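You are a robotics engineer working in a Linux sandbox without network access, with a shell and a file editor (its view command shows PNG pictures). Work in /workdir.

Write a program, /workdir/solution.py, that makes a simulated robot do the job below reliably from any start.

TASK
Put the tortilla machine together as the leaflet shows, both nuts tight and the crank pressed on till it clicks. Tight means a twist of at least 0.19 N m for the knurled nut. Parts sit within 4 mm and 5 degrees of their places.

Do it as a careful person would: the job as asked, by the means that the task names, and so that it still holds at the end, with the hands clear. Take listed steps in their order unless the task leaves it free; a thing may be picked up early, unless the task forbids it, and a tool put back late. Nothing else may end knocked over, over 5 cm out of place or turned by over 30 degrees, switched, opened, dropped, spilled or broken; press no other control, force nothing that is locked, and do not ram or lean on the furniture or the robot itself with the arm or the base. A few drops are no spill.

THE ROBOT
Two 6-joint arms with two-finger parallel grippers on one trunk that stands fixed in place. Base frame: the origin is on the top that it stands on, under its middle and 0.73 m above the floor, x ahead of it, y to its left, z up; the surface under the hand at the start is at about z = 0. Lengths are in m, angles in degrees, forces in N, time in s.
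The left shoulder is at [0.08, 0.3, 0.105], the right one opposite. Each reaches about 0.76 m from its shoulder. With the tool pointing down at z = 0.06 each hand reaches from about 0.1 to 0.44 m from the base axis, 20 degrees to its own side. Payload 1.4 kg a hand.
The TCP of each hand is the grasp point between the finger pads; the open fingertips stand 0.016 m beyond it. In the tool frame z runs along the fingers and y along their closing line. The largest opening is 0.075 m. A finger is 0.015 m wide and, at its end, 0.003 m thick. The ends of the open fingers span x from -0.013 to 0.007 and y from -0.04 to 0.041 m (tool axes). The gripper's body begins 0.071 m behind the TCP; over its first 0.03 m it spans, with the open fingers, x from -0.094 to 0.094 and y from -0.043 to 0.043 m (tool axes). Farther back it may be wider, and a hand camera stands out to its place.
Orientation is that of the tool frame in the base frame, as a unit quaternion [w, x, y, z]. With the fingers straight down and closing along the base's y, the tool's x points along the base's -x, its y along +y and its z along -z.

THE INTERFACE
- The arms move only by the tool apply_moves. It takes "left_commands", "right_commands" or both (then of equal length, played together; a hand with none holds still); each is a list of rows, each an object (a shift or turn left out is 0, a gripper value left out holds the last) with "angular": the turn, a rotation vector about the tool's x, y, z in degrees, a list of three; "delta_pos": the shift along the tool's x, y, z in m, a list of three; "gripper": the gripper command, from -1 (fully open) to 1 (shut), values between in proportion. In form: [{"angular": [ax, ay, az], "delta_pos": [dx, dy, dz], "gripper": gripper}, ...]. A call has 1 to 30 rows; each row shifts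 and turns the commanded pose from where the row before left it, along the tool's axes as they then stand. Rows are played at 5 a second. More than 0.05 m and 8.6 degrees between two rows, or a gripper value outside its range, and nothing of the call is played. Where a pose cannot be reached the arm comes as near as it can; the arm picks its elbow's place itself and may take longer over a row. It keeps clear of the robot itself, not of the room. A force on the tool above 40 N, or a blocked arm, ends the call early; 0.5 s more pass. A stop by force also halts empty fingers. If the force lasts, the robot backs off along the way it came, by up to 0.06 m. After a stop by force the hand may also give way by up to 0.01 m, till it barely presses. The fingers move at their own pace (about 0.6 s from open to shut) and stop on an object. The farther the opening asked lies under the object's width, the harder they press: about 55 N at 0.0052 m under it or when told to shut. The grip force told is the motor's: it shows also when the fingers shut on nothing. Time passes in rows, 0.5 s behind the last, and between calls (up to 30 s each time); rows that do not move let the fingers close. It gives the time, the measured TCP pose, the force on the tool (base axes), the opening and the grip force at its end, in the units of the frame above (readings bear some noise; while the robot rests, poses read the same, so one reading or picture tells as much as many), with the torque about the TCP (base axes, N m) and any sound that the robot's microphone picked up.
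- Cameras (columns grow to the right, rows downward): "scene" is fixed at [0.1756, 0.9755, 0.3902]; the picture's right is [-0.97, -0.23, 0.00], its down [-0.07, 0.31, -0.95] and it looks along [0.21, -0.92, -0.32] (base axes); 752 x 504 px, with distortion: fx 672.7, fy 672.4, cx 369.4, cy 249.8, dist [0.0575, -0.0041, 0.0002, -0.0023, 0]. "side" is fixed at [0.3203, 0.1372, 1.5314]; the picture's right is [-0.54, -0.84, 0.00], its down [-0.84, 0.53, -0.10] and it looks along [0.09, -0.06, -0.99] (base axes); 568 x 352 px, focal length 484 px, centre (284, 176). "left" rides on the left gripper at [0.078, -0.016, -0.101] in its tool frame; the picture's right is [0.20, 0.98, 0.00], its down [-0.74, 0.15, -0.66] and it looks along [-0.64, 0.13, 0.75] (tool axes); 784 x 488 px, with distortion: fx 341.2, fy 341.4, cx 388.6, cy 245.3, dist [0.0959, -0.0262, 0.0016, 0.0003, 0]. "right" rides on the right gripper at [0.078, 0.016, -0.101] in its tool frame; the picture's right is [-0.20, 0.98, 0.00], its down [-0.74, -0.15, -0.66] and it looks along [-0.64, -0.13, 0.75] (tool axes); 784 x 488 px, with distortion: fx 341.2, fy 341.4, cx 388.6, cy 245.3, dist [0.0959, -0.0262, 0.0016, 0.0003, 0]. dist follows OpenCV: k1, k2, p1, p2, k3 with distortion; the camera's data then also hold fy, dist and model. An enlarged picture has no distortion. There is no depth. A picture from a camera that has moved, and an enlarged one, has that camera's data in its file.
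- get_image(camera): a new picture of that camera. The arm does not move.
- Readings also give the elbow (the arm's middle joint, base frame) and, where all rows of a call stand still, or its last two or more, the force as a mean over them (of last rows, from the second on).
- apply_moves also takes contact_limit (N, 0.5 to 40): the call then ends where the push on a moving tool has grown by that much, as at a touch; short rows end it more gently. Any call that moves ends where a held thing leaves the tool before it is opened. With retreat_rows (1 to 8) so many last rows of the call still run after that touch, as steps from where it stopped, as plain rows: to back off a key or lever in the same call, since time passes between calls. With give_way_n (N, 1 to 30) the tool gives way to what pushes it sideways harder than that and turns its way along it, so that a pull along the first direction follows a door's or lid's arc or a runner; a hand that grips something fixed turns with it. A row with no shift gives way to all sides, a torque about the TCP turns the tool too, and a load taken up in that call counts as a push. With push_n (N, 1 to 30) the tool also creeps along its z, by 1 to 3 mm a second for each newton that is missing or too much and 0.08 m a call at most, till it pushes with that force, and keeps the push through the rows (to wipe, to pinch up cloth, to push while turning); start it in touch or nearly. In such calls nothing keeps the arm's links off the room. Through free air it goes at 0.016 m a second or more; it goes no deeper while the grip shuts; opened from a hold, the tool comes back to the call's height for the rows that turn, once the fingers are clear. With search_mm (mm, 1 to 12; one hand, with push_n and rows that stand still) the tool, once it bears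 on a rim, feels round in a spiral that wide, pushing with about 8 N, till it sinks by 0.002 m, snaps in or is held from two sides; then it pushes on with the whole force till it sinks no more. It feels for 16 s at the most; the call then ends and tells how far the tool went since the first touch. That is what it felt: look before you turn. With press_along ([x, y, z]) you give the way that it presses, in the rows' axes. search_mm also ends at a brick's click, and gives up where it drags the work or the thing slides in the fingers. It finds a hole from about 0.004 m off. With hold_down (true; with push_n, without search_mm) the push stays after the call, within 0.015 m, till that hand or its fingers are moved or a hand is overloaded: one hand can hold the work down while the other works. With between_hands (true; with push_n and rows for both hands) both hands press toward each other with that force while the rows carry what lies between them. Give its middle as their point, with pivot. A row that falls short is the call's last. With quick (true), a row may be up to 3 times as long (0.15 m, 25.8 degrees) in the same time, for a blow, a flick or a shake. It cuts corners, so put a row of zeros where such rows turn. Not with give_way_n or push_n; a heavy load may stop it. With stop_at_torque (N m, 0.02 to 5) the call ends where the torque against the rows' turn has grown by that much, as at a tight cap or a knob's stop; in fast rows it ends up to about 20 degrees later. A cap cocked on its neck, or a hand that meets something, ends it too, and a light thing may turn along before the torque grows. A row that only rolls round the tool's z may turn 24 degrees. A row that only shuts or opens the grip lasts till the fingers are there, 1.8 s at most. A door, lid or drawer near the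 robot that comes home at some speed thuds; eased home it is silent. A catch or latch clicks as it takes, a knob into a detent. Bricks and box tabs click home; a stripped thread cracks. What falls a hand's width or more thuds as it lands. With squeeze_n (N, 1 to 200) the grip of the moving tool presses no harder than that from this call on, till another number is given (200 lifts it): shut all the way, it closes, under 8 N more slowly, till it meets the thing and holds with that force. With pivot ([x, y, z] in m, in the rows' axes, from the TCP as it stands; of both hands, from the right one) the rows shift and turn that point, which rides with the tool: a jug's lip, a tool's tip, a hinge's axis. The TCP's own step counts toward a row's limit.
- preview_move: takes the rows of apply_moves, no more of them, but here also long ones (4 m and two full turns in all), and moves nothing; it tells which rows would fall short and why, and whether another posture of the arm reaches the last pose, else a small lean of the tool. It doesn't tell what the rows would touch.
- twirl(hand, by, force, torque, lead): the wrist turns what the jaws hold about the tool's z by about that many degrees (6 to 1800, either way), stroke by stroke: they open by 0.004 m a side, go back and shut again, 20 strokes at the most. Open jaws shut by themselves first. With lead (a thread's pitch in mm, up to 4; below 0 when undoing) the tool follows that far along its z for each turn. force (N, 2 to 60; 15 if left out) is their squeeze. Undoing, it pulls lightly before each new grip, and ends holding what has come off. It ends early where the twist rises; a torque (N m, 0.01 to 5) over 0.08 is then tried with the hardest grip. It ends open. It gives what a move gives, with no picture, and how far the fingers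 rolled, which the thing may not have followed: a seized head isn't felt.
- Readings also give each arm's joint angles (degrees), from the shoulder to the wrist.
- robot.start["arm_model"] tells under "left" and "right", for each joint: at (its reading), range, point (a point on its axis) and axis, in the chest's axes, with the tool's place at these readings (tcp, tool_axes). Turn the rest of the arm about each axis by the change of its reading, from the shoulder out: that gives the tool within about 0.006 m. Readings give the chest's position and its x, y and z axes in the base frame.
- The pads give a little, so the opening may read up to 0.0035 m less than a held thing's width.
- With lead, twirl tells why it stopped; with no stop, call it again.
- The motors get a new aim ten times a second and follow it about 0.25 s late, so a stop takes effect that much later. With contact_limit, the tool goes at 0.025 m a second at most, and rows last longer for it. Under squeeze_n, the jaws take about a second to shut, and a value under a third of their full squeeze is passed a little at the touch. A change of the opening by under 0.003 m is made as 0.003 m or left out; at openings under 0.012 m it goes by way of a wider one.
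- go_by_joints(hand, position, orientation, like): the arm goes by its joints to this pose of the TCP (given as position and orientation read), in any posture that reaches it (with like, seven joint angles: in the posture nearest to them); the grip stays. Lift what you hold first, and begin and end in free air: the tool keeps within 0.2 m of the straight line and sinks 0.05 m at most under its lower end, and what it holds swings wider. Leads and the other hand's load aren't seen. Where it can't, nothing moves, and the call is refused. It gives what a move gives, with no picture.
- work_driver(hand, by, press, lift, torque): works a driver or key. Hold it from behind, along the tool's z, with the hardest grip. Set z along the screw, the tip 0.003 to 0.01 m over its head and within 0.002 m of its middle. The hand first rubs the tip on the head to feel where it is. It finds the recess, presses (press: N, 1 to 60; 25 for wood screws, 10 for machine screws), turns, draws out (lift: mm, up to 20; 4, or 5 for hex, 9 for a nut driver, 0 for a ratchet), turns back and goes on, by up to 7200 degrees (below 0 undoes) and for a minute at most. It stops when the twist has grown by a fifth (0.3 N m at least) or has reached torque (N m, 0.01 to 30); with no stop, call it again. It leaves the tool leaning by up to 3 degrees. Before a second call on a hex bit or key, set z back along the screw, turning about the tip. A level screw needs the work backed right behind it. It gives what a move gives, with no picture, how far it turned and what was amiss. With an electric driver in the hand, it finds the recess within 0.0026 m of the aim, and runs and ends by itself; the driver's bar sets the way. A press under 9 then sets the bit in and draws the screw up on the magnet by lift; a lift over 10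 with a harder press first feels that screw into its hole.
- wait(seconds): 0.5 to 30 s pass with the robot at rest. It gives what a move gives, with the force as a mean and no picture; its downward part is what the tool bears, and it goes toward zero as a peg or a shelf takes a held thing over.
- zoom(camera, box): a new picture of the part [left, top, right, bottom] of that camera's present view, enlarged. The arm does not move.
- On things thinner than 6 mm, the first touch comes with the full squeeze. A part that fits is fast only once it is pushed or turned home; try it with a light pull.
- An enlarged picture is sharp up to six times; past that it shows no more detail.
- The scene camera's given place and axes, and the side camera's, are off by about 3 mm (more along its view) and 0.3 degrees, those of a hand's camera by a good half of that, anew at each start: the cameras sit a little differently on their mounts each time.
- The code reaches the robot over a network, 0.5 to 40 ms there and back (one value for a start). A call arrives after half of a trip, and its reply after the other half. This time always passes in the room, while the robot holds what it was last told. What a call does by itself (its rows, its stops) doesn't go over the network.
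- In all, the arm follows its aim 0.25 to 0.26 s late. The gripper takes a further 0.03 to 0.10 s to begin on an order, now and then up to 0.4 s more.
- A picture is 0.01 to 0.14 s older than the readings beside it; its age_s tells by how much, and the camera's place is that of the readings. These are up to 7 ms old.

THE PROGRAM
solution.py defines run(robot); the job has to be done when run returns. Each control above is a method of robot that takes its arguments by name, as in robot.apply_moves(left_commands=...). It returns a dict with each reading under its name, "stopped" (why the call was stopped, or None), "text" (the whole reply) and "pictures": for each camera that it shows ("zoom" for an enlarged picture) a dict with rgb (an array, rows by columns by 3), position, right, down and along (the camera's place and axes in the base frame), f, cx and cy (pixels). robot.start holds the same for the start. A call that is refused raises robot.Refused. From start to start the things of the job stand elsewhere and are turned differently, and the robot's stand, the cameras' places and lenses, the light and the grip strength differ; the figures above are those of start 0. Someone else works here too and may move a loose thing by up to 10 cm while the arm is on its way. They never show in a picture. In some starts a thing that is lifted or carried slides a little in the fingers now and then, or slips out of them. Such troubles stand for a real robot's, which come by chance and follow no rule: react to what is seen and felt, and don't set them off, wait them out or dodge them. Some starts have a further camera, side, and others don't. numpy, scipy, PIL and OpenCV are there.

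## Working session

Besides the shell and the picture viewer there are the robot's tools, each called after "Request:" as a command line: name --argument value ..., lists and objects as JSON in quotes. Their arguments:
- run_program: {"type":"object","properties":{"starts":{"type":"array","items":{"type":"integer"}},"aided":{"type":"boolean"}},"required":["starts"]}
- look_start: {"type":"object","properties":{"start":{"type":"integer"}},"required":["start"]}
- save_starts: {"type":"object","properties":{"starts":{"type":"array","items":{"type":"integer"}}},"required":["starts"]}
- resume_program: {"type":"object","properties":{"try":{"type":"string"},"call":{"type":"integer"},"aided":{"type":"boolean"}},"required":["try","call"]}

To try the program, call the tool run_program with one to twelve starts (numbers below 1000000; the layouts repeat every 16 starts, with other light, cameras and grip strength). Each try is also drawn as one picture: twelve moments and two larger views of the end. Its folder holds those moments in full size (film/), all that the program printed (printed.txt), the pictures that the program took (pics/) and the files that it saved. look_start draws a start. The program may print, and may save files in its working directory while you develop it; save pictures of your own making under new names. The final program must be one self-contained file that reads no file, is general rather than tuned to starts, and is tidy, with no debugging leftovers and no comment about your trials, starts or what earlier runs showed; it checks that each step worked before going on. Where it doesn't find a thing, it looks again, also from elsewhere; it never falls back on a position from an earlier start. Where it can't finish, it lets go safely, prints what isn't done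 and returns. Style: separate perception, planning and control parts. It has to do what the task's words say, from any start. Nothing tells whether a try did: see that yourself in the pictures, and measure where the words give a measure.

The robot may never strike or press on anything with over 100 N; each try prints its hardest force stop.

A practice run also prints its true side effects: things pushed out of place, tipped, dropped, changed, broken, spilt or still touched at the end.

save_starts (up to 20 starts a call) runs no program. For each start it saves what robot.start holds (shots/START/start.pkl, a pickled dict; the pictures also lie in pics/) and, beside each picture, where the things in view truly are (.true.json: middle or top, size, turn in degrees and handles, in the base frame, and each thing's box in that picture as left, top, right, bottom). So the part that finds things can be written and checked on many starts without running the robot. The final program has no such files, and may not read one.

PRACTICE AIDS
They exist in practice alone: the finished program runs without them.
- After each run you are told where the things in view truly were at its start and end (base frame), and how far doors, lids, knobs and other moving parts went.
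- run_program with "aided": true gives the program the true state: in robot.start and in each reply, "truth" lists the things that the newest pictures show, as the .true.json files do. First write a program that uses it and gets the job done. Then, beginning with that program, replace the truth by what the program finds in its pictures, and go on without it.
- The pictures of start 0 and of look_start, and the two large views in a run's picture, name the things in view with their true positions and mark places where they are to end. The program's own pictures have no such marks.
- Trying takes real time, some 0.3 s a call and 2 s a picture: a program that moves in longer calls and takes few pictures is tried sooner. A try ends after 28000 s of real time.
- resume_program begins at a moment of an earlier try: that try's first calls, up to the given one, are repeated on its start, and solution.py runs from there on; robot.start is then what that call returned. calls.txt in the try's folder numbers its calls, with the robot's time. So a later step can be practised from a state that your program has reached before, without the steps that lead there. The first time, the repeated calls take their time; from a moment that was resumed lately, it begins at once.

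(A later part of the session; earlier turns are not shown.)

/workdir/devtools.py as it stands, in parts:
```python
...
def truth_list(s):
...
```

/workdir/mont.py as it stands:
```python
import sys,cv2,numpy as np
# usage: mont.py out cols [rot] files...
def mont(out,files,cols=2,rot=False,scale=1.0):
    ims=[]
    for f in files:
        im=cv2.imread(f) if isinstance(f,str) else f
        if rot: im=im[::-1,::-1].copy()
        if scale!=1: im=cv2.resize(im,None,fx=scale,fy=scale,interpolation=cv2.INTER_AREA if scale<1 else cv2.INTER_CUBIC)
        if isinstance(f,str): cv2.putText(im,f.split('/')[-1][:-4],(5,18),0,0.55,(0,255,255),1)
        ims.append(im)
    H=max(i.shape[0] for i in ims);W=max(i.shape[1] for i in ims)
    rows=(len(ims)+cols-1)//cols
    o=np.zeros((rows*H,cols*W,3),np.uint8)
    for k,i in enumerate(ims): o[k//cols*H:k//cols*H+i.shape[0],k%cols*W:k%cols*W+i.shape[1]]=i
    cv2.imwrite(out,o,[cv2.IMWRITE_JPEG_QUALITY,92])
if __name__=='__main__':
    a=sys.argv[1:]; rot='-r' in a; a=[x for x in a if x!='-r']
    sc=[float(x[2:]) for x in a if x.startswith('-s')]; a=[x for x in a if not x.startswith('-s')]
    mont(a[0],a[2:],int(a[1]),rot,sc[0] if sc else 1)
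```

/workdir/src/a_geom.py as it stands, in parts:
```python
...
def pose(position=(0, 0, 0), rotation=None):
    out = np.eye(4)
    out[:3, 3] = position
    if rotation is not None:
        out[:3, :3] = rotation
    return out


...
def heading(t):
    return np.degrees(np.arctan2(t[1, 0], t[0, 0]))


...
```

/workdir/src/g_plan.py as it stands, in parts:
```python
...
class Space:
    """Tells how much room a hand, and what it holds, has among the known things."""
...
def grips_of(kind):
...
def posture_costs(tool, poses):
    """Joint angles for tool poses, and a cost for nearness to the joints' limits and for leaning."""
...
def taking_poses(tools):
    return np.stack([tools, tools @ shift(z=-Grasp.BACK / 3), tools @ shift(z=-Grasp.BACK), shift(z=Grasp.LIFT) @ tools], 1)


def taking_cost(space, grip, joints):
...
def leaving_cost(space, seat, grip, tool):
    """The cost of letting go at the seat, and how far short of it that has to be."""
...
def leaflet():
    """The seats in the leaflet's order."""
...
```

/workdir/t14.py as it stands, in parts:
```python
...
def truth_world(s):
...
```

```bash
cd /workdir && cat src/e_world.py src/f_sight.py
```

```text
# =============================================================================
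# Perception: where arms, cameras and things are believed to be
# =============================================================================

class Body:
    """Something with an uncertain place in its parent's axes (no parent: the base frame)."""

    def __init__(self, cells, place, parent=None, kind=None):
        self.cells, self.place, self.parent, self.kind = cells, place, parent, kind
        self.doubts = 0

    @property
    def pose(self):
        return self.place if self.parent is None else self.parent.pose @ self.place

    def rates(self, size):
        """The body's twist for a change of each of the filter's values."""
        out = np.zeros((6, size)) if self.parent is None else adjoint(inverse(self.place)) @ self.parent.rates(size)
        out[:, self.cells] += np.eye(6)
        return out

    def correct(self, change):
        self.place = self.place @ from_twist(change[self.cells])


class Tool(Body):
    """A hand: its reading, bent by the joints' offsets and sag, shifted, and a small rest that drifts."""

    REST, PLAY = spread(1.2, 1.2, 1.2, 0.3, 0.3, 0.3), spread(0.3, 0.3, 0.3, 0.08, 0.08, 0.08)
    BEND, OFFSET = np.diag([1.0, 1.0, 1.0, 9.0, 9.0, 9.0] + [0.5] * 5), np.eye(3) * (15 * MM) ** 2

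    def __init__(self, hand, extend, reading):
        super().__init__(extend(self.REST), np.eye(4))
        self.hand, self.opening = hand, reading[hand + "_opening"]
        self.bend, self.bend_cells = np.zeros(11), extend(self.BEND)
        self.offset, self.offset_cells = np.zeros(3), extend(self.OFFSET)
        self.q = joints_for(hand, read_pose(reading, hand))

    @property
    def pose(self):
        return self.pose_at(self.q)

    def true_joints(self, q):
        return q + bending(q) @ self.bend

    def pose_at(self, q):
        return pose(self.offset) @ forward(self.hand, self.true_joints(q)) @ self.place

    def joints_at(self, tools):
        """The joint readings at which the tool truly has that pose, or those poses."""
        true = joints_for(self.hand, pose(-self.offset) @ tools @ inverse(self.place))
        return true - bending(true - bending(true) @ self.bend) @ self.bend

    def rates(self, size):
        out = super().rates(size)
        out[:, self.bend_cells] = joint_twists(self.hand, self.true_joints(self.q)) @ bending(self.q)
        out[:3, self.offset_cells] = self.pose[:3, :3].T
        return out

    def correct(self, change):
        super().correct(change)
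        self.bend, self.offset = self.bend + change[self.bend_cells], self.offset + change[self.offset_cells]


class World:
    """A Kalman filter over both arms, their cameras and all things found."""

    FLOOR = spread(0.15, 0.15, 0.15, 0.12, 0.12, 0.12)

    def __init__(self, start):
        self.cov, self.bodies, self.things = np.zeros((0, 0)), [], []
        self.tools, self.cameras, self.told_mounts = {}, {}, {}
        for hand in HANDS:
            tool = Tool(hand, self.extend, start)
            mount = inverse(read_pose(start, hand)) @ camera_pose(start["pictures"][hand])
            self.tools[hand], self.told_mounts[hand] = tool, mount
            self.cameras[hand] = Body(self.extend(spread(1.5, 1.5, 2, 0.2, 0.2, 0.2)), mount, tool)
            self.bodies += [tool, self.cameras[hand]]
            self.learn(None, tool, Match(tool.pose, np.linalg.inv(spread(4, 4, 4, 30, 30, 30))))

    def extend(self, cov):
        old = len(self.cov)
        self.cov = np.pad(self.cov, (0, len(cov)))
        self.cov[old:, old:] = cov
        return slice(old, len(self.cov))

    def add(self, kind, place, cov, parent=None):
        thing = Body(self.extend(cov), place, parent, kind)
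        self.bodies.append(thing)
        self.things.append(thing)
        return thing

    def forget(self, thing):
        self.things = [other for other in self.things if thing not in (other, other.parent)]

    def all(self, kind):
        return [thing for thing in self.things if thing.kind is kind]

    def follow(self, hand, read):
        """Takes over a tool's pose as read; what was learnt of the hand's rest fades as it moves."""
        tool, q = self.tools[hand], joints_for(hand, read)
        if np.isnan(q).any():
            return
        travel = np.linalg.norm(q - tool.q)
        kept = np.exp(-(travel / 45) ** 1.5)
        tool.q, tool.place = q, from_twist(to_twist(tool.place) * kept)
        self.cov[tool.cells] *= kept
        self.cov[:, tool.cells] *= kept
        self.loosen(tool, (1 - kept ** 2) * Tool.REST + min(travel / 0.5, 1) ** 2 * Tool.PLAY)

    def follow_reply(self, reply):
        for hand, tool in self.tools.items():
            self.follow(hand, read_pose(reply, hand))
            tool.opening = reply[hand + "_opening"]

    def follow_picture(self, hand, picture):
        self.follow(hand, camera_pose(picture) @ inverse(self.told_mounts[hand]))

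    def loosen(self, body, cov):
        self.cov[body.cells, body.cells] += cov

    def reset(self, thing, place, cov, parent=None):
        thing.place, thing.parent = place, parent
        self.cov[thing.cells] = 0
        self.cov[:, thing.cells] = 0
        self.loosen(thing, cov)

    def attach(self, thing, parent):
        """Lets the thing go with another parent from where it is now."""
        place, rates = self.between(parent, thing)
        change = np.eye(len(self.cov))
        change[thing.cells] = rates
        thing.place, thing.parent, self.cov = place, parent, change @ self.cov @ change.T

    def between(self, outer, inner):
        """The pose of one body in the axes of another, and its rates."""
        if outer is None:
            return inner.pose, inner.rates(len(self.cov))
        place = inverse(outer.pose) @ inner.pose
        return place, inner.rates(len(self.cov)) - adjoint(inverse(place)) @ outer.rates(len(self.cov))

    def doubt(self, outer, inner):
        rates = self.between(outer, inner)[1]
        return rates @ self.cov @ rates.T

    def surprise(self, outer, inner, found):
        """How many standard deviations a match lies from what was expected."""
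        off = to_twist(inverse(self.between(outer, inner)[0]) @ found.place)
        weight = self._terms(outer, inner, found)[1]
        return np.sqrt(abs(off @ np.linalg.solve(np.eye(6) + weight @ self.doubt(outer, inner), weight @ off)))

    def learn(self, outer, inner, found):
        """Takes in a measured pose of one body in the axes of another."""
        total = np.zeros(len(self.cov))
        for _ in range(3):
            rates, weight, pull = self._terms(outer, inner, found)
            gain = self.cov @ rates.T @ np.linalg.inv(np.eye(6) + weight @ rates @ self.cov @ rates.T)
            change = gain @ (pull + weight @ rates @ total) - total
            total += change
            for body in self.bodies:
                body.correct(change)
        self.cov = self.cov - gain @ weight @ rates @ self.cov
        self.cov = (self.cov + self.cov.T) / 2

    def _terms(self, outer, inner, found):
        place, rates = self.between(outer, inner)
        soften = np.linalg.inv(np.eye(6) + found.knowledge @ self.FLOOR)
        off = to_twist(inverse(place) @ found.place)
        return rates, soften @ found.knowledge, soften @ (found.knowledge @ off + found.pull)


# =============================================================================
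# Perception: finding things and keeping track of them
# =============================================================================

TABLE = ((0.08, 0.66), (-0.72, 0.72))
WANTED = {FRAME: 1, BLUE: 1, GUARD: 1, SLIDE: 1, WHITE: 1, LID: 1, HOPPER: 1, BOARD: 2, BAR: 2, CRANK: 1, NUT: 2}
FIXED = (FRAME, BOARD, CRADLE, HOLDER)


@functools.lru_cache(maxsize=None)
def gripper_at(millimetres):
    return gripper_shape(millimetres * MM)


def in_level_axes(place, cov):
    """A covariance given in the base's axes, about the pose's origin, in the pose's own axes."""
    back = adjoint(pose(rotation=place[:3, :3].T))
    return back @ cov @ back.T


def first(entry):
    return entry[0]


def upright(place, height):
    return shift(*place[:2, 3], height) @ turn(z=heading(place))


def nearest_twin(kind, place, like):
    """Of the poses that look the same, the one nearest to another."""
    if kind.axis is not None:
        swing = np.cross(like[:3, kind.axis], place[:3, kind.axis])
        angle = np.arctan2(np.linalg.norm(swing), like[:3, kind.axis] @ place[:3, kind.axis])
        return pose(place[:3, 3], turn(*np.degrees(angle) * unit(swing))[:3, :3] @ like[:3, :3])
    return min((place @ same for same in kind.same), key=lambda twin: gap(twin, like)[1])


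class Sight:
    """Reads pictures into the world."""

    SURE, PROOF = 0.5, 0.12
    WINDOW = spread(8, 8, 8, 4, 4, 4)

    def __init__(self, world, start):
        self.world, self.casts, self.hints = world, {hand: [] for hand in HANDS}, []
        for hand in HANDS:
            self.calibrate(hand, start["pictures"][hand])

    def view(self, hand, picture):
        return View(picture, np.median(self.casts[hand], axis=0) if self.casts[hand] else (1, 1, 1))

    def calibrate(self, hand, picture):
        """The empty fingers show how the camera sits on the hand, and its colour cast."""
        world, view = self.world, View(picture)
        tool, camera = world.tools[hand], world.cameras[hand]
        fingers = gripper_shape(tool.opening)
        found = match(view, fingers, world.between(camera, tool)[0], world.doubt(camera, tool) + World.FLOOR)
        if found.merit > self.SURE and world.surprise(camera, tool, found) < 5:
            world.learn(camera, tool, found)
        place = world.between(camera, tool)[0]
        spots = fingers.spots[facing_spots(fingers, inverse(place)[:3, 3])]
        colours = view.rgb[view.cells(carry(place, spots[in_sight(view, fingers, place, spots, ())]))] + 1.0
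        self.casts[hand].append(np.median(colours / colours.mean(axis=1, keepdims=True), axis=0))

    def hands_before(self, hand):
        back = inverse(self.world.cameras[hand].pose)
        return [(gripper_at(round(tool.opening / MM)), back @ tool.pose, (0.7 if name == hand else 8) * MM)
                for name, tool in self.world.tools.items()]

    def things_before(self, camera, but=None):
        return [(thing.kind.shape, inverse(camera) @ thing.pose, 0.3 * MM) for thing in self.world.things
                if thing is not but and thing.kind is not BOARD]

    def track(self, hand, view, thing, slack=None):
        """Matches a known thing where it is expected; the match is taken in if it is good."""
        world, camera = self.world, self.world.cameras[hand]
        cov = np.linalg.inv(np.linalg.inv(world.doubt(camera, thing) + 4 * World.FLOOR) + np.linalg.inv(self.WINDOW))
        found = match(view, thing.kind.shape, world.between(camera, thing)[0], cov if slack is None else cov + slack,
                      self.hands_before(hand) + self.things_before(camera.pose, thing))
        if found.merit > 0.8 * self.SURE:
            if slack is not None:
                world.loosen(thing, slack)
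            if world.surprise(camera, thing, found) < 6:
                world.learn(camera, thing, found)
                found.taken, thing.doubts = True, 0
        return found

    def track_all(self, hand, view):
        camera = self.world.cameras[hand].pose
        for thing in sorted(self.world.things, key=lambda thing: -thing.kind.shape.radius):
            if np.linalg.norm(thing.pose[:3, 3] - camera[:3, 3]) < 0.5 and thing.kind not in (CRADLE, HOLDER):
                self.track(hand, view, thing)

    def register(self, shots):
        """Places the cameras of earlier pictures by the things known so far."""
        world = self.world
        now = {hand: forward(hand, tool.q) for hand, tool in world.tools.items()}
        for shot in shots:
            world.follow(shot.hand, shot.read)
            self.track_all(shot.hand, shot.view)
            shot.camera, shot.doubt = world.cameras[shot.hand].pose, world.doubt(None, world.cameras[shot.hand])
        for hand, read in now.items():
            world.follow(hand, read)

    def discover(self, shots, kind, rests, area=TABLE):
        """Searches pictures for one more thing of a kind, and believes it if they agree on it."""
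        guesses = []
        for shot in shots:
            shot.covers = shot.hands + self.things_before(shot.camera)
            free = shot.view.free_of([cover[:2] for cover in shot.covers])
            guesses += [guess for rest in rests for guess in scan(shot.view, shot.camera, kind, rest, area, free)]
        guesses = [(score, place) for score, place in guesses if not self.taken(kind, place)]
        votes = [score + sum(s ** 3 for s, other in guesses if alike(kind, place, other, 1.6)) for score, place in guesses]
        chosen = []
        for k in np.argsort(votes)[::-1]:
            if len(chosen) < 3 + len(rests) and not any(alike(kind, guesses[k][1], other) for other in chosen):
                chosen.append(guesses[k][1])
        if not chosen:
            return None
        tilt = 0.3 if kind is FRAME or kind in STORED.values() else max(5, np.degrees(3.5 * MM / kind.shape.radius))
        best = max((verify(shots, kind, place, tilt) for place in chosen), key=first)
        if len(kind.same) == 1 and kind is not NUT:
            reverse = pose(best[1][:3, 3], turn(z=180)[:3, :3] @ best[1][:3, :3])
            best = max(best, verify(shots, kind, reverse, tilt), key=first)
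        if tilt > 1 and best[1][2, 2] > 0.9:
            middle = carry(best[1], kind.shape.centre)
            flat = shift(*middle[:2], 6 * MM) @ turn(z=heading(best[1])) @ kind.rests[0]
            evidence, *found = verify(shots, kind, flat, 0.7)
            best = max(best, (1.1 * evidence, *found), key=first)
        evidence, place, cov = best
        if evidence < self.PROOF or self.taken(kind, place):
            if evidence > 0:
                self.hints.append((evidence, kind, place))
            return None
        if kind is FRAME:
            return self.world.add(kind, upright(place, 0), spread(30, 30, 0.1, 0.05, 0.05, 10))
        return self.add(kind, place, 2 * cov + in_level_axes(place, spread(4, 4, 2, 0.2, 0.2, 1)))

    def add(self, kind, place, cov):
        """A new thing, as uncertain as the frame and by that much more."""
        frame = self.world.all(FRAME)[0]
        thing = self.world.add(kind, inverse(frame.pose) @ place, cov, frame)
        self.world.attach(thing, None)
        return thing

    def discover_boards(self, shots):
        """Finds the boards in a plan of the table that shows where the pictures saw wood."""
        step, (xs, ys) = 2.5 * MM, TABLE
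        grid = np.stack(np.meshgrid(np.arange(*xs, step), np.arange(*ys, step), [8 * MM]), axis=-1)[:, :, 0]
        votes = []
        for shot in shots:
            shot.covers = shot.hands + self.things_before(shot.camera)
            seen = carry(inverse(shot.camera), grid)
            cells = shot.view.cells(seen)
            shown = shot.view.free_of([cover[:2] for cover in shot.covers])[cells] & (seen[..., 2] > 0.05)
            votes.append(shown * (2 * shot.view.tone("wood")[cells] - 1) / np.sum(seen ** 2, axis=-1))
        plan = np.tanh(np.sum(votes, axis=0) / 10).astype(np.float32)
        half = int(BOARD.shape.radius / step) + 1
        outline = BOARD.shape.corners[[0, 2, 6, 4]]
        masks = [cv2.fillConvexPoly(np.zeros((2 * half + 1,) * 2, np.float32),
                                    np.round(carry(turn(z=yaw), outline)[:, :2] / step + half).astype(np.int32), 1)
                 for yaw in range(0, 180, 3)]
        scores = np.array([cv2.filter2D(plan, -1, mask / mask.sum(), borderType=cv2.BORDER_CONSTANT) for mask in masks])
        for _ in range(2):
            k, row, column = np.unravel_index(scores.argmax(), scores.shape)
            evidence, place, _ = verify(shots, BOARD, shift(*grid[row, column, :2]) @ turn(z=3 * k), 0.3)
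            if evidence > self.PROOF:
                self.add(BOARD, upright(place, 0), spread(4, 4, 0.1, 0.05, 0.05, 1))
            scores[:, np.linalg.norm(grid - grid[row, column], axis=-1) < 0.25] = -1

    def discover_stored(self, shots, kind):
        """Finds a part that stands in its holder, and notes the holder too."""
        thing = self.discover(shots, STORED[kind], STORED[kind].rests)
        if thing is not None:
            thing.kind = kind
            thing.place = upright(thing.place, thing.place[2, 3])
            self.world.add(STANDS[kind], np.eye(4), World.FLOOR, thing)
        return thing

    def taken(self, kind, place):
        """Whether a known thing already fills that place."""
        middle = carry(place, kind.shape.centre)
        return any(np.linalg.norm(carry(thing.pose, thing.kind.shape.centre) - middle)
                   < 0.35 * min(kind.shape.radius, thing.kind.shape.radius) + 4 * MM
                   for thing in self.world.things if thing.kind is not BOARD)


class Shot:
    """A picture kept for searching, with the camera's place and the hands that block it."""

    def __init__(self, sight, hand, view):
        world = sight.world
        self.hand, self.view, self.read = hand, view, forward(hand, world.tools[hand].q)
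        self.camera, self.doubt = world.cameras[hand].pose, world.doubt(None, world.cameras[hand])
        self.hands = self.covers = sight.hands_before(hand)


def verify(shots, kind, place, tilt):
    """Refines a guess picture by picture; returns the evidence for it, its pose and covariance."""
    cov, evidence = in_level_axes(place, spread(7, 7, 1 if kind in FIXED else 5, tilt, tilt, max(tilt, 7))), 0.0
    middle = carry(place, kind.shape.centre)
    offsets = [carry(inverse(shot.camera), middle) for shot in shots]
    ranks = [np.linalg.norm(offset) + np.hypot(*offset[:2]) for offset in offsets]
    for k in np.argsort(ranks)[:7]:
        shot, back = shots[k], inverse(shots[k].camera)
        lever = adjoint(inverse(place) @ shot.camera)
        blur = lever @ shot.doubt @ lever.T + World.FLOOR
        found = match(shot.view, kind.shape, back @ place, cov + blur, shot.covers)
        whole = 7 * kind.shape.radius * shot.view.focus[0] / 0.3
        evidence += (found.merit - 0.45) * ramp(found.length, 0.1 * whole, 0.7 * whole)
        if found.merit > 0.4:
            soften = np.linalg.inv(np.eye(6) + found.knowledge @ blur)
            pull = soften @ (found.knowledge @ to_twist(inverse(back @ place) @ found.place) + found.pull)
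            cov = np.linalg.inv(np.linalg.inv(cov) + soften @ found.knowledge)
            place = place @ from_twist(cov @ pull)
    return evidence, place, (cov + cov.T) / 2
```

```bash
cd /workdir && cat src/g_plan.py src/h_control.py; cat t14.py dl.py devtools.py
```

```text
# =============================================================================
# Planning: clearance and paths
# =============================================================================

JOINT_LEVERS = np.array([5.5, 5.5, 5.5, 4.5, 4.0, 4.0]) * MM
AMPLE = 12 * MM


def stride(a, b):
    """About how far the hand travels between two sets of joint angles."""
    return np.linalg.norm((a - b) * JOINT_LEVERS, axis=-1)


def skin(shape, edge_count, spot_count):
    return np.vstack([points[::max(1, len(points) // count)]
                      for points, count in ((shape.points, edge_count), (shape.spots, spot_count))])


FINGERS = skin(Shape(gripper_shape(0.02).solids[1:4]), 130, 50) + [0, 0.01, 0]
PALM = skin(Shape([box((-94, 10), (-60, 60), (-78, -49)), box((-95, -15), (-29, 29), (-166, -78)),
                   box((72, 98), (-31, 31), (-124, -95)), box((-15, 72), (-14, 14), (-135, -108))]), 260, 160)
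WRIST_PARTS = skin(Shape([box((-30, 74), (-35, 35), (-35, 35)), box((44, 104), (-30, 30), (-35, 100))]), 60, 20)


def hand_points(opening):
    """Points on the gripper in the tool's axes, and the extra room that each is given."""
    finger = FINGERS - [0, opening / 2, 0]
    return np.vstack([finger, finger * [1, -1, 1], PALM]), np.r_[np.zeros(2 * len(finger)), np.full(len(PALM), 3 * MM)]


def overreach(points):
    """How far points stand out beyond the work, where the room is not known."""
    limit = np.where(points[:, 2] > 0.22, 0.49, 0.51 + 0.3 * points[:, 2])
    return np.max(points[:, 0] - limit)


class Space:
    """Tells how much room a hand, and what it holds, has among the known things."""

    def __init__(self, world, hand, load=None, without=()):
        self.tool = world.tools[hand]
        self.load = np.zeros((0, 3)) if load is None else carry(load.place, skin(load.kind.shape, 300, 100))
        things = [(thing.kind.shape, thing.pose) for thing in world.things if thing is not load and thing not in without]
        things += [(gripper_at(75), tool.pose) for tool in world.tools.values() if tool is not self.tool]
        self.things = [(shape, inverse(place), carry(place, shape.centre)) for shape, place in things]

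    def points(self, q, opening):
        frames = arm_frames(self.tool.hand, self.tool.true_joints(q))
        points, margins = hand_points(opening)
        points = np.vstack([carry(frames[-1] @ self.tool.place, np.vstack([points, self.load])),
                            carry(frames[2], WRIST_PARTS)]) + self.tool.offset
        return points, np.r_[margins, np.zeros(len(self.load)), np.full(len(WRIST_PARTS), 5 * MM)]

    def room(self, q, opening, enough=-1.0):
        """The least clearance, up to AMPLE; the search ends once it is under enough."""
        points, margins = self.points(q, opening)
        posts = [np.hypot(*(points[:, :2] - middle).T) - 0.07 for middle in ((0.06, 0.3), (0.06, -0.3), (0, 0))]
        beside = np.maximum(np.min(posts, axis=0), points[:, 2] - 0.17)
        least = min(AMPLE, np.min(np.minimum(points[:, 2], beside) - margins))
        low, high = points.min(axis=0), points.max(axis=0)
        for shape, back, middle in self.things:
            if least < enough:
                break
            if np.linalg.norm(middle - np.clip(middle, low, high)) < shape.radius + AMPLE:
                local = carry(back, points)
                near = np.all(np.abs(local - shape.centre) < shape.half_size + least + 5 * MM, axis=1)
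                if near.any():
                    least = min(least, np.min(-shape.depth(local[near]) - margins[near]))
        return least

    def overreach(self, q):
        return overreach(self.points(q, 0.04)[0])

    def path(self, start, goal, opening):
        """Joint angles to pass through from start to goal, found in a roadmap of raised postures."""
        ends = [(q, self.room(q, opening) - MM) for q in (start, goal)]
        farthest = max(self.overreach(start), self.overreach(goal), 0) + 12 * MM

        def free(q):
            need = min(AMPLE - MM, *(room + 0.2 * stride(q, end) for end, room in ends))
            return self.room(q, opening, need) >= need and self.overreach(q) < farthest

        def passable(a, b):
            shares = np.linspace(0, 1, 2 + int(stride(a, b) / (7 * MM)))[1:-1]
            return all(free(a + share * (b - a)) for share in DICE.permutation(shares))

        nodes, verdicts = [start, goal], {}
        for size in (0.4, 0.7, 1.0, 1.0, 1.4, 1.4, 2.0):
            lengths = stride(np.array(nodes)[:, None], np.array(nodes)) + 0.03
            for _ in range(80):
                for (i, j), good in verdicts.items():
                    lengths[i, j] = lengths[j, i] = lengths[i, j] * good
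                before = dijkstra(lengths, indices=1, return_predecessors=True)[1]
                route = [0]
                while before[route[-1]] >= 0:
                    route.append(before[route[-1]])
                if len(route) == 1:
                    break
                for i, j in zip(route, route[1:]):
                    if (i, j) not in verdicts:
                        verdicts[i, j] = passable(nodes[i], nodes[j])
                    if not verdicts[i, j]:
                        break
                else:
                    return [nodes[k] for k in route[1:]]
            samples = (start + DICE.uniform(-0.3, 1.3, (40, 1)).clip(0, 1) * (goal - start)
                       + size * DICE.normal((0, -12, 0, -3, 0, 0), (9, 10, 12, 12, 7, 10), (40, 6)))
            nodes += [q for q in samples if slack(q) > 3 and free(q)][:14]
        raise Trouble(f"no free way for the {self.tool.hand} hand")


# =============================================================================
# Planning: grips
# =============================================================================

class Grip:
    """The tool's pose in a part's axes, and the part's width there."""

    def __init__(self, place, width, cost):
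        self.place, self.width, self.cost = place, width, cost


def pinches(point, across, width, depth, cost=0.0):
    """Grips from all sides on a point (mm), closing along a direction, the tips that far past the point."""
    across = unit(across)
    aside = unit(np.cross(across, EY if abs(across[1]) < 0.9 else EX))
    for sign, angle in itertools.product(SIDES, range(0, 360, 10)):
        axes = np.c_[aside, sign * across, np.cross(aside, sign * across)]
        yield Grip(pose(np.array(point) * MM, axes) @ turn(y=angle) @ at(2, 0, depth - 15.5), width * MM, cost)


def round_pinches(point, axis, width, depth, cost=0.0):
    for angle in range(0, 180, 12):
        yield from pinches(point, turn(*angle * np.eye(3)[axis])[:3, 0], width, depth, cost)


@functools.lru_cache(maxsize=None)
def grips_of(kind):
    sets = {
        "roller": lambda: [round_pinches((0, 5, 0), 1, 46, 11), round_pinches((0, 5, 0), 1, 46, 6, 0.6)],
        "bearing bar": lambda: [pinches((x, 0, 22.8), EY, 18, depth, abs(x) / 20 + (8 - depth) / 5)
                                for x in (0, -14, 14) for depth in (8, 5)],
        "nut": lambda: [round_pinches((0, 0, 10), 2, 24.8, 5)],
        "gear guard": lambda: [pinches((x, -4, 96.8), EY, 12, depth, abs(x) / 60 + (12 - depth) / 6)
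                               for x in (-36, -24, 24, 36) for depth in (12, 7)]
        + [pinches((x, 0, z), EY, 4, 5, 1.0) for x in (-48, 48) for z in (92, 80)],
        "hopper": lambda: [pinches((0, side * 49.55, 44), EY, 3, 9, 0.3) for side in SIDES]
        + [pinches((side * 35.4, y, 44), EX, 3, 9, abs(y) / 30) for side in SIDES for y in (0, -18, 18)],
        "lid": lambda: [round_pinches((0, 0, 29.5), 2, 25.4, 8)],
        "slide": lambda: [pinches((-59, 0, 21), EY, 38.4, 7), pinches((-59, 0, 22), EX, 5.8, 9)],
        "crank": lambda: [round_pinches((0, -11, 0), 1, 20.1, 5)],
    }
    grips = []
    for grip in itertools.chain(*sets["roller" if kind in (WHITE, BLUE) else kind.name]()):
        points, margins = hand_points(grip.width + 4 * MM)
        points = carry(grip.place, points)
        near = np.all(np.abs(points - kind.shape.centre) < kind.shape.half_size + 4 * MM, axis=1)
        if np.min(-kind.shape.depth(points[near]) - margins[near], initial=1) > 0.8 * MM:
            grips.append(grip)
    return grips


class Seat:
    """Where a part goes in the machine, and how it gets there."""

    def __init__(self, name, kind, place, stops, way_out=EZ, early=0.0, spins=None):
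        self.name, self.kind, self.place = name, kind, place
        self.stops, self.way_out, self.early = np.array(stops) * MM, np.array(way_out, float), early * MM
        self.variants = spins or [(same, 0.0) for same in kind.same]
        self.part = None

    def pose(self, frame, variant, height=0.0):
        return frame.pose @ pose(self.way_out * height) @ self.place @ variant


def posture_costs(tool, poses):
    """Joint angles for tool poses, and a cost for nearness to the joints' limits and for leaning."""
    q = tool.joints_at(poses)
    margin = slack(q)
    lean = np.degrees(np.arccos(np.clip(-poses[..., 2, 2], -1, 1)))
    camera_height = (poses @ [0.097, 0, -0.095, 1])[..., 2]
    cost = (lean / 45) ** 2 + 2 * ramp(margin, 18, 2) ** 2 + 2 * ramp(q[..., 2], 45, 15) ** 2
    return q, np.where((margin > 2) & (camera_height > 15 * MM) & (lean < 75), cost, np.inf)


def crowding(room, least=0.7 * MM):
    return np.inf if room < least else 3 * ramp(room, 7 * MM, 0) ** 2


class Grasp:
    """A hand and a grip with which a part can be taken and brought to its goal."""

    BACK, LIFT, SPARE = 45 * MM, 32 * MM, 14 * MM

    def __init__(self, hand, grip, variant, release, cost):
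        self.hand, self.grip, self.variant, self.release, self.cost = hand, grip, variant, release, cost


def taking_poses(tools):
    return np.stack([tools, tools @ shift(z=-Grasp.BACK / 3), tools @ shift(z=-Grasp.BACK), shift(z=Grasp.LIFT) @ tools], 1)


def taking_cost(space, grip, joints):
    cost = 0.0
    for q in joints[:3]:
        cost = max(cost, crowding(space.room(q, grip.width + Grasp.SPARE, 0)))
        if cost == np.inf:
            return cost
    return cost + ramp(max(space.overreach(q) for q in joints[[0, 3]]), 0, 0.1) * 6


def leaving_cost(space, seat, grip, tool):
    """The cost of letting go at the seat, and how far short of it that has to be."""
    best = np.inf, 0.0
    for release in np.arange(0, seat.early + 0.1 * MM, 1.5 * MM):
        there = pose(seat.way_out * release) @ tool
        poses = np.array([there, pose(seat.way_out * 8 * MM) @ there, there @ shift(z=-10 * MM), there @ shift(z=-25 * MM)])
        cost = 0.0
        for q in space.tool.joints_at(poses):
            cost = max(cost, crowding(space.room(q, grip.width + 4 * MM, 0)) if slack(q) > 0 else np.inf)
            if cost == np.inf:
                break
        best = min(best, (cost + release / (4 * MM), release))
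    return best


def choose_grasp(world, thing, seat, shunned=()):
    """The cheapest way to take a thing where it lies and bring it to its seat, or None."""
    grips, frame = grips_of(thing.kind), world.all(FRAME)[0]
    places, own = np.array([grip.place for grip in grips]), np.array([grip.cost for grip in grips])
    options, spaces, taking = [], {}, {}
    for hand, tool in world.tools.items():
        spaces[hand] = Space(world, hand, without=[thing])
        taking[hand], costs = posture_costs(tool, taking_poses(thing.pose @ places))
        costs = own + costs.max(axis=1) + [3 * ((hand, grip) in shunned) for grip in grips]
        usable = np.flatnonzero(np.isfinite(costs))
        for variant, extra in seat.variants:
            goals = np.array([seat.pose(frame, variant, height) for height in (0, seat.stops[0])])
            totals = costs[usable] + extra + posture_costs(tool, goals @ places[usable, None])[1].max(axis=1)
            options += [(total, hand, k, variant) for total, k in zip(totals, usable) if np.isfinite(total)]
    best, taken, tests = None, {}, 0
    for total, hand, k, variant in sorted(options, key=first):
        if best is not None and (total > best.cost or tests > 500) or tests > 3000:
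            break
        if (hand, k) not in taken:
            taken[hand, k] = taking_cost(spaces[hand], grips[k], taking[hand][k])
            tests += 1
        total += taken[hand, k]
        if total < (np.inf if best is None else best.cost):
            extra, release = leaving_cost(spaces[hand], seat, grips[k], seat.pose(frame, variant) @ grips[k].place)
            tests += 1
            if total + extra < (np.inf if best is None else best.cost):
                best = Grasp(hand, grips[k], variant, release, total + extra)
    return best


def spins(axis, angles, cost):
    return [(turn(*angle * np.eye(3)[axis]), cost(angle)) for angle in angles]


def leaflet():
    """The seats in the leaflet's order."""
    rolled = spins(1, range(-180, 180, 15), lambda angle: min(abs(angle) / 6, 5))
    return [Seat("white roller", WHITE, at(SLOT_X, 0, AXLE_Z), (58, 33), spins=rolled),
            Seat("blue roller", BLUE, at(-SLOT_X, 0, AXLE_Z), (58, 33), early=7.5, spins=rolled),
            *(Seat("bearing bar", BAR, at(0, side * WALL_Y, WALL_TOP - 18.9), (34, 22.5), early=3) for side in SIDES),
            *(Seat("nut", NUT, at(0, side * WALL_Y, BAR_TOP), (24, 13.5), spins=spins(2, range(0, 360, 15), np.zeros_like))
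              for side in SIDES),
            Seat("gear guard", GUARD, at(0, 95.1, 11.8), (50, 41.5), early=7.5),
            Seat("hopper", HOPPER, at(0, 0, BAR_TOP - 8), (26, 11.5)),
            Seat("lid", LID, at(0, 0, BAR_TOP + 36.2), (20, 11)),
            Seat("slide", SLIDE, at(-52, 0, 11.8), (80, 64), way_out=(-1, 0, 0.05)),
            Seat("crank", CRANK, at(SLOT_X, -81, AXLE_Z), (34, 22), way_out=-EY,
                 spins=spins(1, range(-30, 211, 15), lambda angle: abs(angle - 90) / 60))]


# =============================================================================
# Control: moving the hands and taking pictures
# =============================================================================

class Trouble(Exception):
    """A step went wrong; it may be tried again."""


class Hands:
    """Sends rows to the robot and keeps the world up to date with its readings."""

    FRICTION = np.array([0.25, 0.28, 0.18, 0.22, 0.28, 0.28])
    FULL_OPENING = 0.075

    def __init__(self, robot, world):
        self.robot, self.world, self.reply = robot, world, robot.start
        self.aim = {hand: read_pose(robot.start, hand) for hand in HANDS}
        self.wish = {hand: world.tools[hand].q for hand in HANDS}
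        self.lead = {hand: np.zeros(6) for hand in HANDS}

    def call(self, control, **arguments):
        try:
            self.reply = getattr(self.robot, control)(**arguments)
        except self.robot.Refused as refusal:
            raise Trouble(f"the robot refused a move ({refusal})") from refusal
        self.world.follow_reply(self.reply)
        return self.reply

    def resume_from_reading(self, hand, share=1.0):
        """Shifts the belief about the commanded pose toward where the arm has come to rest."""
        self.wish[hand] = self.world.tools[hand].q
        self.aim[hand] = blend(self.aim[hand], forward(hand, self.wish[hand] + self.lead[hand]), share)

    def rows(self, hand, joints):
        """Rows through those joint angles, each joint led by as much as its friction holds it back."""
        rows = []
        for q in joints:
            self.lead[hand] = np.clip(self.lead[hand] + 2 * (q - self.wish[hand]), -self.FRICTION, self.FRICTION)
            self.wish[hand], start, goal = q, self.aim[hand], forward(hand, q + self.lead[hand])
            length, angle = gap(start, goal)
            for share in np.linspace(0, 1, 2 + int(max(length / 0.045, angle / 8)))[1:]:
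                step = to_twist(inverse(self.aim[hand]) @ blend(start, goal, share))
                self.aim[hand] = self.aim[hand] @ from_twist(step)
                rows.append({"delta_pos": step[:3].tolist(), "angular": np.degrees(step[3:]).tolist()})
        return rows

    def play(self, hand, joints, opening=None, pressing=False, **options):
        """Moves through joint angles; returns why the robot stopped, if it did."""
        if slack(np.array(joints)).min() < -2:
            raise Trouble("a pose is out of reach")
        rows = self.rows(hand, joints)
        if opening is not None:
            rows[0]["gripper"] = float(np.clip(1 - 2 * opening / self.FULL_OPENING, -1, 1))
        for first in range(0, len(rows), 30):
            stopped = self.call("apply_moves", **{hand + "_commands": rows[first:first + 30]}, **options)["stopped"]
            if stopped:
                self.resume_from_reading(hand)
                return stopped
        if not pressing:
            astray = gap(forward(hand, self.wish[hand]), forward(hand, self.world.tools[hand].q))[0]
            self.resume_from_reading(hand, 0.6 if astray < 2 * MM else 1.0)
        return None

    def travel(self, hand, path, opening=None, pace=28 * MM):
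        """Follows a path of joint angles, starting and ending gently."""
        joints = []
        for a, b in zip([self.wish[hand], *path], path):
            count = int(1.3 * stride(a, b) / pace) + 3
            shares = np.cumsum(np.minimum(np.minimum(np.arange(count) + 1, count - np.arange(count)), 3))
            joints += [a + share / shares[-1] * (b - a) for share in shares]
        stopped = self.play(hand, joints + [path[-1]], opening)
        if stopped:
            raise Trouble(f"the {hand} hand was stopped on its way ({stopped})")

    def glide(self, hand, goal, pace=8 * MM, **options):
        """Moves the tool along a straight line to a true pose."""
        tool = self.world.tools[hand]
        start = tool.pose_at(self.wish[hand])
        length, angle = gap(start, goal)
        shares = np.linspace(0, 1, 2 + int(max(length, angle * 2 * MM) / pace))[1:]
        return self.play(hand, tool.joints_at(np.array([blend(start, goal, share) for share in shares])), **options)

    def settle(self, hand, goal, within=0.6 * MM, tries=5):
        """Corrects the tool's pose until its reading is where it should be."""
        tool = self.world.tools[hand]
        for _ in range(tries):
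            length, angle = gap(tool.pose, goal)
            if length < within and angle < within / MM:
                break
            self.glide(hand, goal)

    def set_fingers(self, hand, opening, **options):
        """Opens or shuts the fingers and returns the opening that they come to."""
        row = {"gripper": float(np.clip(1 - 2 * opening / self.FULL_OPENING, -1, 1))}
        self.call("apply_moves", **{hand + "_commands": [row, {}, {}]}, **options)
        return self.reply[hand + "_opening"]

    def picture(self, hand, window=None):
        if window is None:
            picture = self.robot.get_image(camera=hand)["pictures"][hand]
        else:
            picture = self.robot.zoom(camera=hand, box=window)["pictures"]["zoom"]
        self.world.follow_picture(hand, picture)
        return picture
from devtools import *
def truth_world(s):
    st=pickle.load(open(f'shots/{s}/start.pkl','rb')); w=World(st)
    for t in truth_list(s):
        k,T=truth_pose(t)
        if k is None: continue
        if k is BAR and t.get('tilt',0)>3: T=shift(z=0.004)@T
        if k is NUT and t.get('tilt',0)>3: T=pose(t['centre'])@turn(x=57)@pose(-k.shape.centre)
        th=w.add(k,T,World.FLOOR)
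        if k in STANDS: w.add(STANDS[k],T,World.FLOOR)
    for h in HANDS: w.tools[h].q=np.array([-30,-8,92,83,90,0.])
    return w
if __name__=='__main__':
  for s in map(int,sys.argv[1:]):
    w=truth_world(s); frame=w.all(FRAME)[0]; used=[]; print('start',s)
    for seat in leaflet():
        t0=time.time(); th=[t for t in w.all(seat.kind) if t not in used][0]; used.append(th)
        g=choose_grasp(w,th,seat); t1=time.time()
        if g is None: print('  ',seat.name,'NONE %.1fs'%(t1-t0)); th.place=seat.pose(frame,np.eye(4)); continue
        tool=w.tools[g.hand]; P=th.pose@g.grip.place; Q=seat.pose(frame,g.variant)@g.grip.place; sp=Space(w,g.hand,without=[th])
        qa,qb=tool.joints_at(P),tool.joints_at(Q)
        info='room %.1f %.1f over %.0f'%(sp.room(qa,g.grip.width+.014)*1e3,sp.room(tool.joints_at(pose(seat.way_out*g.release)@Q),g.grip.width+.004)*1e3,sp.overreach(qa)*1e3)
        th.parent,th.place=tool,inverse(g.grip.place)
        try: n=len(Space(w,g.hand,th).path(tool.joints_at(shift(z=Grasp.LIFT)@P),tool.joints_at(pose(seat.way_out*seat.stops[0])@Q),g.grip.width))
        except Trouble: n='NOPATH'
        th.parent,th.place=None,seat.pose(frame,g.variant)
        print('  %-12s %s c%.1f rel%.1f w%.0f at'%(seat.name,g.hand[0],g.cost,g.release*1e3,g.grip.width*1e3),(g.grip.place[:3,3]*1e3).round().astype(int),'z',P[:3,2].round(1),Q[:3,2].round(1),qb.round().astype(int),info,'path',n,'%.1f %.1fs'%(t1-t0,time.time()-t1))
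"""dev loader: executes the src pieces"""
import glob,pickle,json,time,sys
for f in sorted(glob.glob('/workdir/src/*.py')): exec(compile(open(f).read(),f,'exec'))
from mont import mont
np.set_printoptions(precision=2,suppress=True,linewidth=190)

import ctypes
def one_thread():
        lib=ctypes.CDLL(p)
        for n in ('scipy_openblas_set_num_threads64_','scipy_openblas_set_num_threads','openblas_set_num_threads','openblas_set_num_threads64_'):
            if hasattr(lib,n): getattr(lib,n)(1)
one_thread()
from truth import *
def overlay(view,items,rot=True):
    """items: (shape, place in camera, colour)"""
    im=view.rgb[...,::-1].copy(); S=16
    for shape,place,col in items:
        ch=facing_edges(shape,inverse(place)[:3,3]); ch=ch[in_sight(view,shape,place,shape.points[ch],())]
        for p in view.pixels(carry(place,shape.points[ch])):
            cv2.circle(im,(int(p[0]*S),int(p[1]*S)),8,col,-1,cv2.LINE_AA,4)
    return im[::-1,::-1].copy() if rot else im
def world_overlay(world,hand,view):
    back=inverse(world.cameras[hand].pose)
    return overlay(view,[(t.kind.shape,back@t.pose,(0,255,0)) for t in world.things]+[(gripper_shape(world.tools[hand].opening),back@world.tools[hand].pose,(0,255,255))])
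def compare(world,tr):
    items=[truth_pose(t) for t in tr]; out=[]
    for k,T in items:
        if k is None: continue
        c=[t for t in world.all(k)]
        if not c: out.append('%s MISSING'%k.name); continue
        d=lambda t:carry(t.pose,k.shape.centre)-carry(T,k.shape.centre)
        t=min(c,key=lambda t:np.linalg.norm(d(t)))
        out.append('%s %s %.0f'%(k.name.split()[-1] if 'roller' not in k.name else k.name[:4],(d(t)*1e3).round().astype(int),gap(nearest_twin(k,T,t.pose),t.pose)[1])+(' !!!' if np.linalg.norm(d(t))>0.015 else ''))
    return '; '.join(out)
def truth_list(s):
    T={}
    for f in glob.glob(f'/workdir/shots/{s%16}/pics/*.true.json'):
        j=json.load(open(f)); j=j['things'] if isinstance(j,dict) else j
        for t in j:
            if 'centre' in t: T[t['name'],tuple(t['centre'])]=t
    out=list(T.values())
    if s%16==14 and sum(t['name']=='knurled nut' for t in out)<2: out.append({'name':'knurled nut','centre':[0.289,0.1,0.016],'yaw':0})
    return out
def survey_log(s): return pickle.load(open(glob.glob(f'/workdir/runs/01[45]_start{s}/log.pkl')[0],'rb'))
```

View /workdir/start0/pics/000_scene.png

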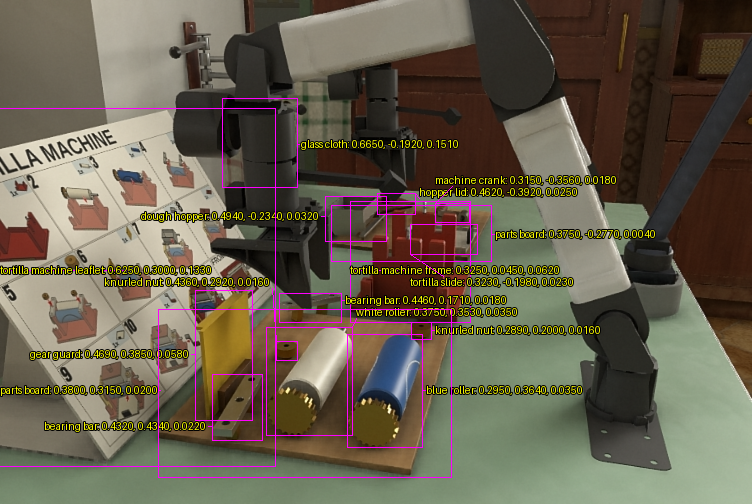

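```bash
cd /workdir && ls v | tail -40; ls runs; cat truth.py; python -c "
from devtools import *
for t in truth_list(0): print({k:v for k,v in t.items() if k!='box'})
"
```

```text
DD.pkl
F.pkl
a.jpg
a.txt
b.jpg
b.txt
c.jpg
cal8.pkl
d.jpg
fr2.pkl
fr3.pkl
fr4.pkl
fr_Ts.pkl
s0.jpg
s10.jpg
s13.jpg
s14.jpg
s15.jpg
s6.jpg
scene0.jpg
scene1.jpg
side0.jpg
side1.jpg
x.jpg
002_start1
003_start0
004_start0
005_start0
006_start0
007_start8
008_start8
009_start8
010_start8
011_start8
012_start0
012_start14
012_start15
012_start2
013_start0
013_start1
013_start10
013_start13
013_start14
013_start15
013_start3
013_start4
013_start5
013_start6
013_start7
013_start9
014_start15
015_start0
015_start10
015_start13
015_start14
015_start6
from dl import *
def truth_pose(t):
    """pose of my model from a truth entry (tilt ignored)"""
    n=t['name']; c=np.array(t['centre']); y=t.get('yaw',0)
    tab={'tortilla machine frame':(FRAME,90),'white roller':(WHITE,180),'blue roller':(BLUE,180),'bearing bar':(BAR,90),'gear guard':(GUARD,90),
         'dough hopper':(HOPPER,90),'hopper lid':(LID,90),'tortilla slide':(SLIDE,90),'knurled nut':(NUT,0),'machine crank':(CRANK,0),'parts board':(BOARD,90)}
    if n not in tab: return None,None
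    k,d=tab[n]
    if k is BOARD: c[2]=0.004
    return k,pose(c)@turn(z=y+d)@pose(-k.shape.centre)
{'name': 'tortilla machine frame', 'centre': [0.325, 0.045, 0.062], 'size': [0.184, 0.15, 0.123], 'yaw': -90.0, 'tilt': 0, 'foot_top_z': [0.0, 0.123]}
{'name': 'white roller', 'centre': [0.375, 0.353, 0.035], 'size': [0.046, 0.046, 0.186], 'yaw': -180.0, 'tilt': 90, 'foot_top_z': [0.012, 0.058]}
{'name': 'blue roller', 'centre': [0.295, 0.364, 0.035], 'size': [0.046, 0.046, 0.164], 'yaw': -180.0, 'tilt': 90, 'foot_top_z': [0.012, 0.058]}
{'name': 'bearing bar', 'centre': [0.446, 0.171, 0.018], 'size': [0.018, 0.1, 0.027], 'yaw': 153.0, 'tilt': 10, 'foot_top_z': [-0.004, 0.04]}
{'name': 'bearing bar', 'centre': [0.432, 0.434, 0.022], 'size': [0.018, 0.1, 0.027], 'yaw': -174.0, 'tilt': 0, 'foot_top_z': [0.008, 0.035]}
{'name': 'gear guard', 'centre': [0.469, 0.385, 0.058], 'size': [0.012, 0.106, 0.099], 'yaw': 0.0, 'tilt': 0, 'foot_top_z': [0.008, 0.107]}
{'name': 'dough hopper', 'centre': [0.494, -0.234, 0.032], 'size': [0.148, 0.09, 0.052], 'yaw': -93.0, 'tilt': 2, 'foot_top_z': [0.004, 0.06]}
{'name': 'hopper lid', 'centre': [0.462, -0.392, 0.025], 'size': [0.104, 0.076, 0.034], 'yaw': -128.0, 'tilt': 0, 'foot_top_z': [0.008, 0.042]}
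{'name': 'tortilla slide', 'centre': [0.323, -0.198, 0.023], 'size': [0.121, 0.124, 0.03], 'yaw': -94.0, 'tilt': 0, 'foot_top_z': [0.008, 0.038]}
{'name': 'knurled nut', 'centre': [0.436, 0.292, 0.016], 'size': [0.025, 0.025, 0.015], 'yaw': 30.0, 'tilt': 0, 'foot_top_z': [0.008, 0.023]}
{'name': 'knurled nut', 'centre': [0.289, 0.2, 0.016], 'size': [0.025, 0.025, 0.015], 'yaw': -90.0, 'tilt': 0, 'foot_top_z': [0.008, 0.023]}
{'name': 'machine crank', 'centre': [0.315, -0.356, 0.018], 'size': [0.072, 0.02, 0.066], 'yaw': -4.0, 'tilt': 90, 'foot_top_z': [0.008, 0.028]}
{'name': 'parts board', 'centre': [0.38, 0.315, 0.02], 'size': [0.3, 0.25, 0.039], 'yaw': -90.0, 'tilt': 0, 'foot_top_z': [0.0, 0.039]}
{'name': 'parts board', 'centre': [0.375, -0.277, 0.004], 'size': [0.3, 0.25, 0.008], 'yaw': -94.0, 'tilt': 0, 'foot_top_z': [0.0, 0.008]}
{'name': 'tortilla machine leaflet', 'centre': [0.625, 0.3, 0.133], 'size': [0.42, 0.193, 0.265], 'yaw': -90.0, 'tilt': 0, 'foot_top_z': [0.0, 0.265]}
{'name': 'glass cloth', 'centre': [0.665, -0.192, 0.151], 'corners': [[0.765, -0.255, 0.113], [0.584, -0.11, 0.239], [0.566, -0.131, 0.205], [0.744, -0.273, 0.092]], 'top_z': 0.261, 'own_corners': [[0.763, -0.255, 0.049], [0.587, -0.117, 0.047], [0.576, -0.129, 0.05], [0.745, -0.27, 0.05]], 'lies_open': 0.13}
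```

```bash
cd /workdir && cat > t15.py <<'EOF'
from t14 import *
def diag(w,th,seat):
    grips,frame=grips_of(th.kind),w.all(FRAME)[0]
    places=np.array([g.place for g in grips])
    for hand,tool in w.tools.items():
        sp=Space(w,hand,without=[th])
        P=taking_poses(th.pose@places); q,c=posture_costs(tool,P)
        ok=np.isfinite(c); take=np.flatnonzero(ok.all(1))
        tk=[k for k in take if np.isfinite(taking_cost(sp,grips[k],q[k]))]
        put=set();put2=set();putok=set()
        for v,e in seat.variants:
            goals=np.array([seat.pose(frame,v,h) for h in (0,seat.stops[0])])
            cc=posture_costs(tool,goals@places[:,None])[1]
            put|=set(np.flatnonzero(np.isfinite(cc[:,0]))); good=np.flatnonzero(np.isfinite(cc).all(1)); put2|=set(good)
            for k in good[:200]:
                if k not in putok and np.isfinite(leaving_cost(sp,seat,grips[k],seat.pose(frame,v)@grips[k].place)[0]): putok.add(k)
        print('   ',hand,len(grips),'take reach',ok.sum(0),len(take),'free',len(tk),'| put',len(put),len(put2),'free',len(putok),'both',len(set(tk)&putok), 'reach both',len(set(take)&put2))
for s in map(int,sys.argv[1:]):
    w=truth_world(s); frame=w.all(FRAME)[0]; used=[]; print('start',s,frame.pose[:3,3])
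    for seat in leaflet():
        ths=[t for t in w.all(seat.kind) if t not in used]; th=ths[0]; used.append(th)
        print(' ',seat.name,th.pose[:3,3],'%.0f'%heading(th.pose))
        if seat.kind in (BAR,GUARD,SLIDE,CRANK): diag(w,th,seat)
        th.place=seat.pose(frame,np.eye(4))
EOF
time python t15.py 0 6
```

```text
start 0 [0.33 0.03 0.  ]
  white roller [0.38 0.36 0.04] 0
  blue roller [0.29 0.36 0.04] 0
  bearing bar [0.45 0.17 0.01] -117
    left 396 take reach [123 116 100 117] 98 free 36 | put 116 104 free 84 both 7 reach both 46
    right 396 take reach [12 13 20 18] 12 free 0 | put 96 84 free 66 both 0 reach both 12
  bearing bar [0.43 0.43 0.01] -84
    left 396 take reach [119 113 106 117] 100 free 4 | put 98 90 free 72 both 0 reach both 48
    right 396 take reach [0 0 0 0] 0 free 0 | put 128 116 free 96 both 0 reach both 0
  nut [0.44 0.29 0.01] 30
  nut [0.29 0.2  0.01] -90
  gear guard [0.46 0.39 0.01] 90
    left 351 take reach [109  83  18  44] 18 free 18 | put 71 61 free 29 both 3 reach both 6
    right 351 take reach [0 0 0 0] 0 free 0 | put 85 65 free 17 both 0 reach both 0
  hopper [ 0.49 -0.23  0.01] -3
  lid [ 0.46 -0.39  0.01] -38
  slide [ 0.32 -0.2   0.01] -4
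    left 63 take reach [14 13 14 13] 11 free 3 | put 25 25 free 0 both 0 reach both 11
    right 63 take reach [27 29 30 29] 24 free 19 | put 25 25 free 0 both 0 reach both 16
  crank [ 0.29 -0.32  0.02] -4
    left 586 take reach [ 8 15 17 18] 6 free 0 | put 267 248 free 10 both 0 reach both 6
    right 586 take reach [74 73 66 74] 58 free 6 | put 176 176 free 76 both 0 reach both 27
start 6 [ 0.33 -0.07  0.  ]
  white roller [0.38 0.26 0.04] 0
  blue roller [0.29 0.26 0.04] 0
  bearing bar [0.44 0.14 0.01] 0
    left 396 take reach [38 36 41 42] 35 free 31 | put 116 96 free 72 both 5 reach both 12
    right 396 take reach [12 12 18 14] 8 free 4 | put 102 96 free 78 both 2 reach both 8
  bearing bar [0.46 0.06 0.01] 53
    left 396 take reach [96 81 18 64] 18 free 0 | put 100 92 free 74 both 0 reach both 4
    right 396 take reach [22 22 28 26] 20 free 0 | put 98 92 free 74 both 0 reach both 20
  nut [0.43 0.27 0.01] 168
  nut [0.29 0.1  0.01] -90
  gear guard [0.46 0.28 0.01] 90
    left 351 take reach [101  54   0   2] 0 free 0 | put 81 72 free 31 both 0 reach both 0
    right 351 take reach [4 6 6 2] 2 free 2 | put 88 77 free 31 both 0 reach both 2
  hopper [ 0.51 -0.26  0.01] -177
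  lid [ 0.49 -0.52  0.01] -99
  slide [ 0.35 -0.32  0.01] 8
    left 63 take reach [1 1 2 1] 0 free 0 | put 24 24 free 0 both 0 reach both 0
    right 63 take reach [28 28 26 28] 25 free 18 | put 26 26 free 0 both 0 reach both 14
  crank [ 0.35 -0.45  0.02] 8
    left 586 take reach [0 0 0 0] 0 free 0 | put 220 203 free 0 both 0 reach both 0
    right 586 take reach [79 87 78 97] 71 free 4 | put 221 221 free 85 both 0 reach both 29
real	0m12.352s
user	0m12.674s
sys	0m0.051s
```

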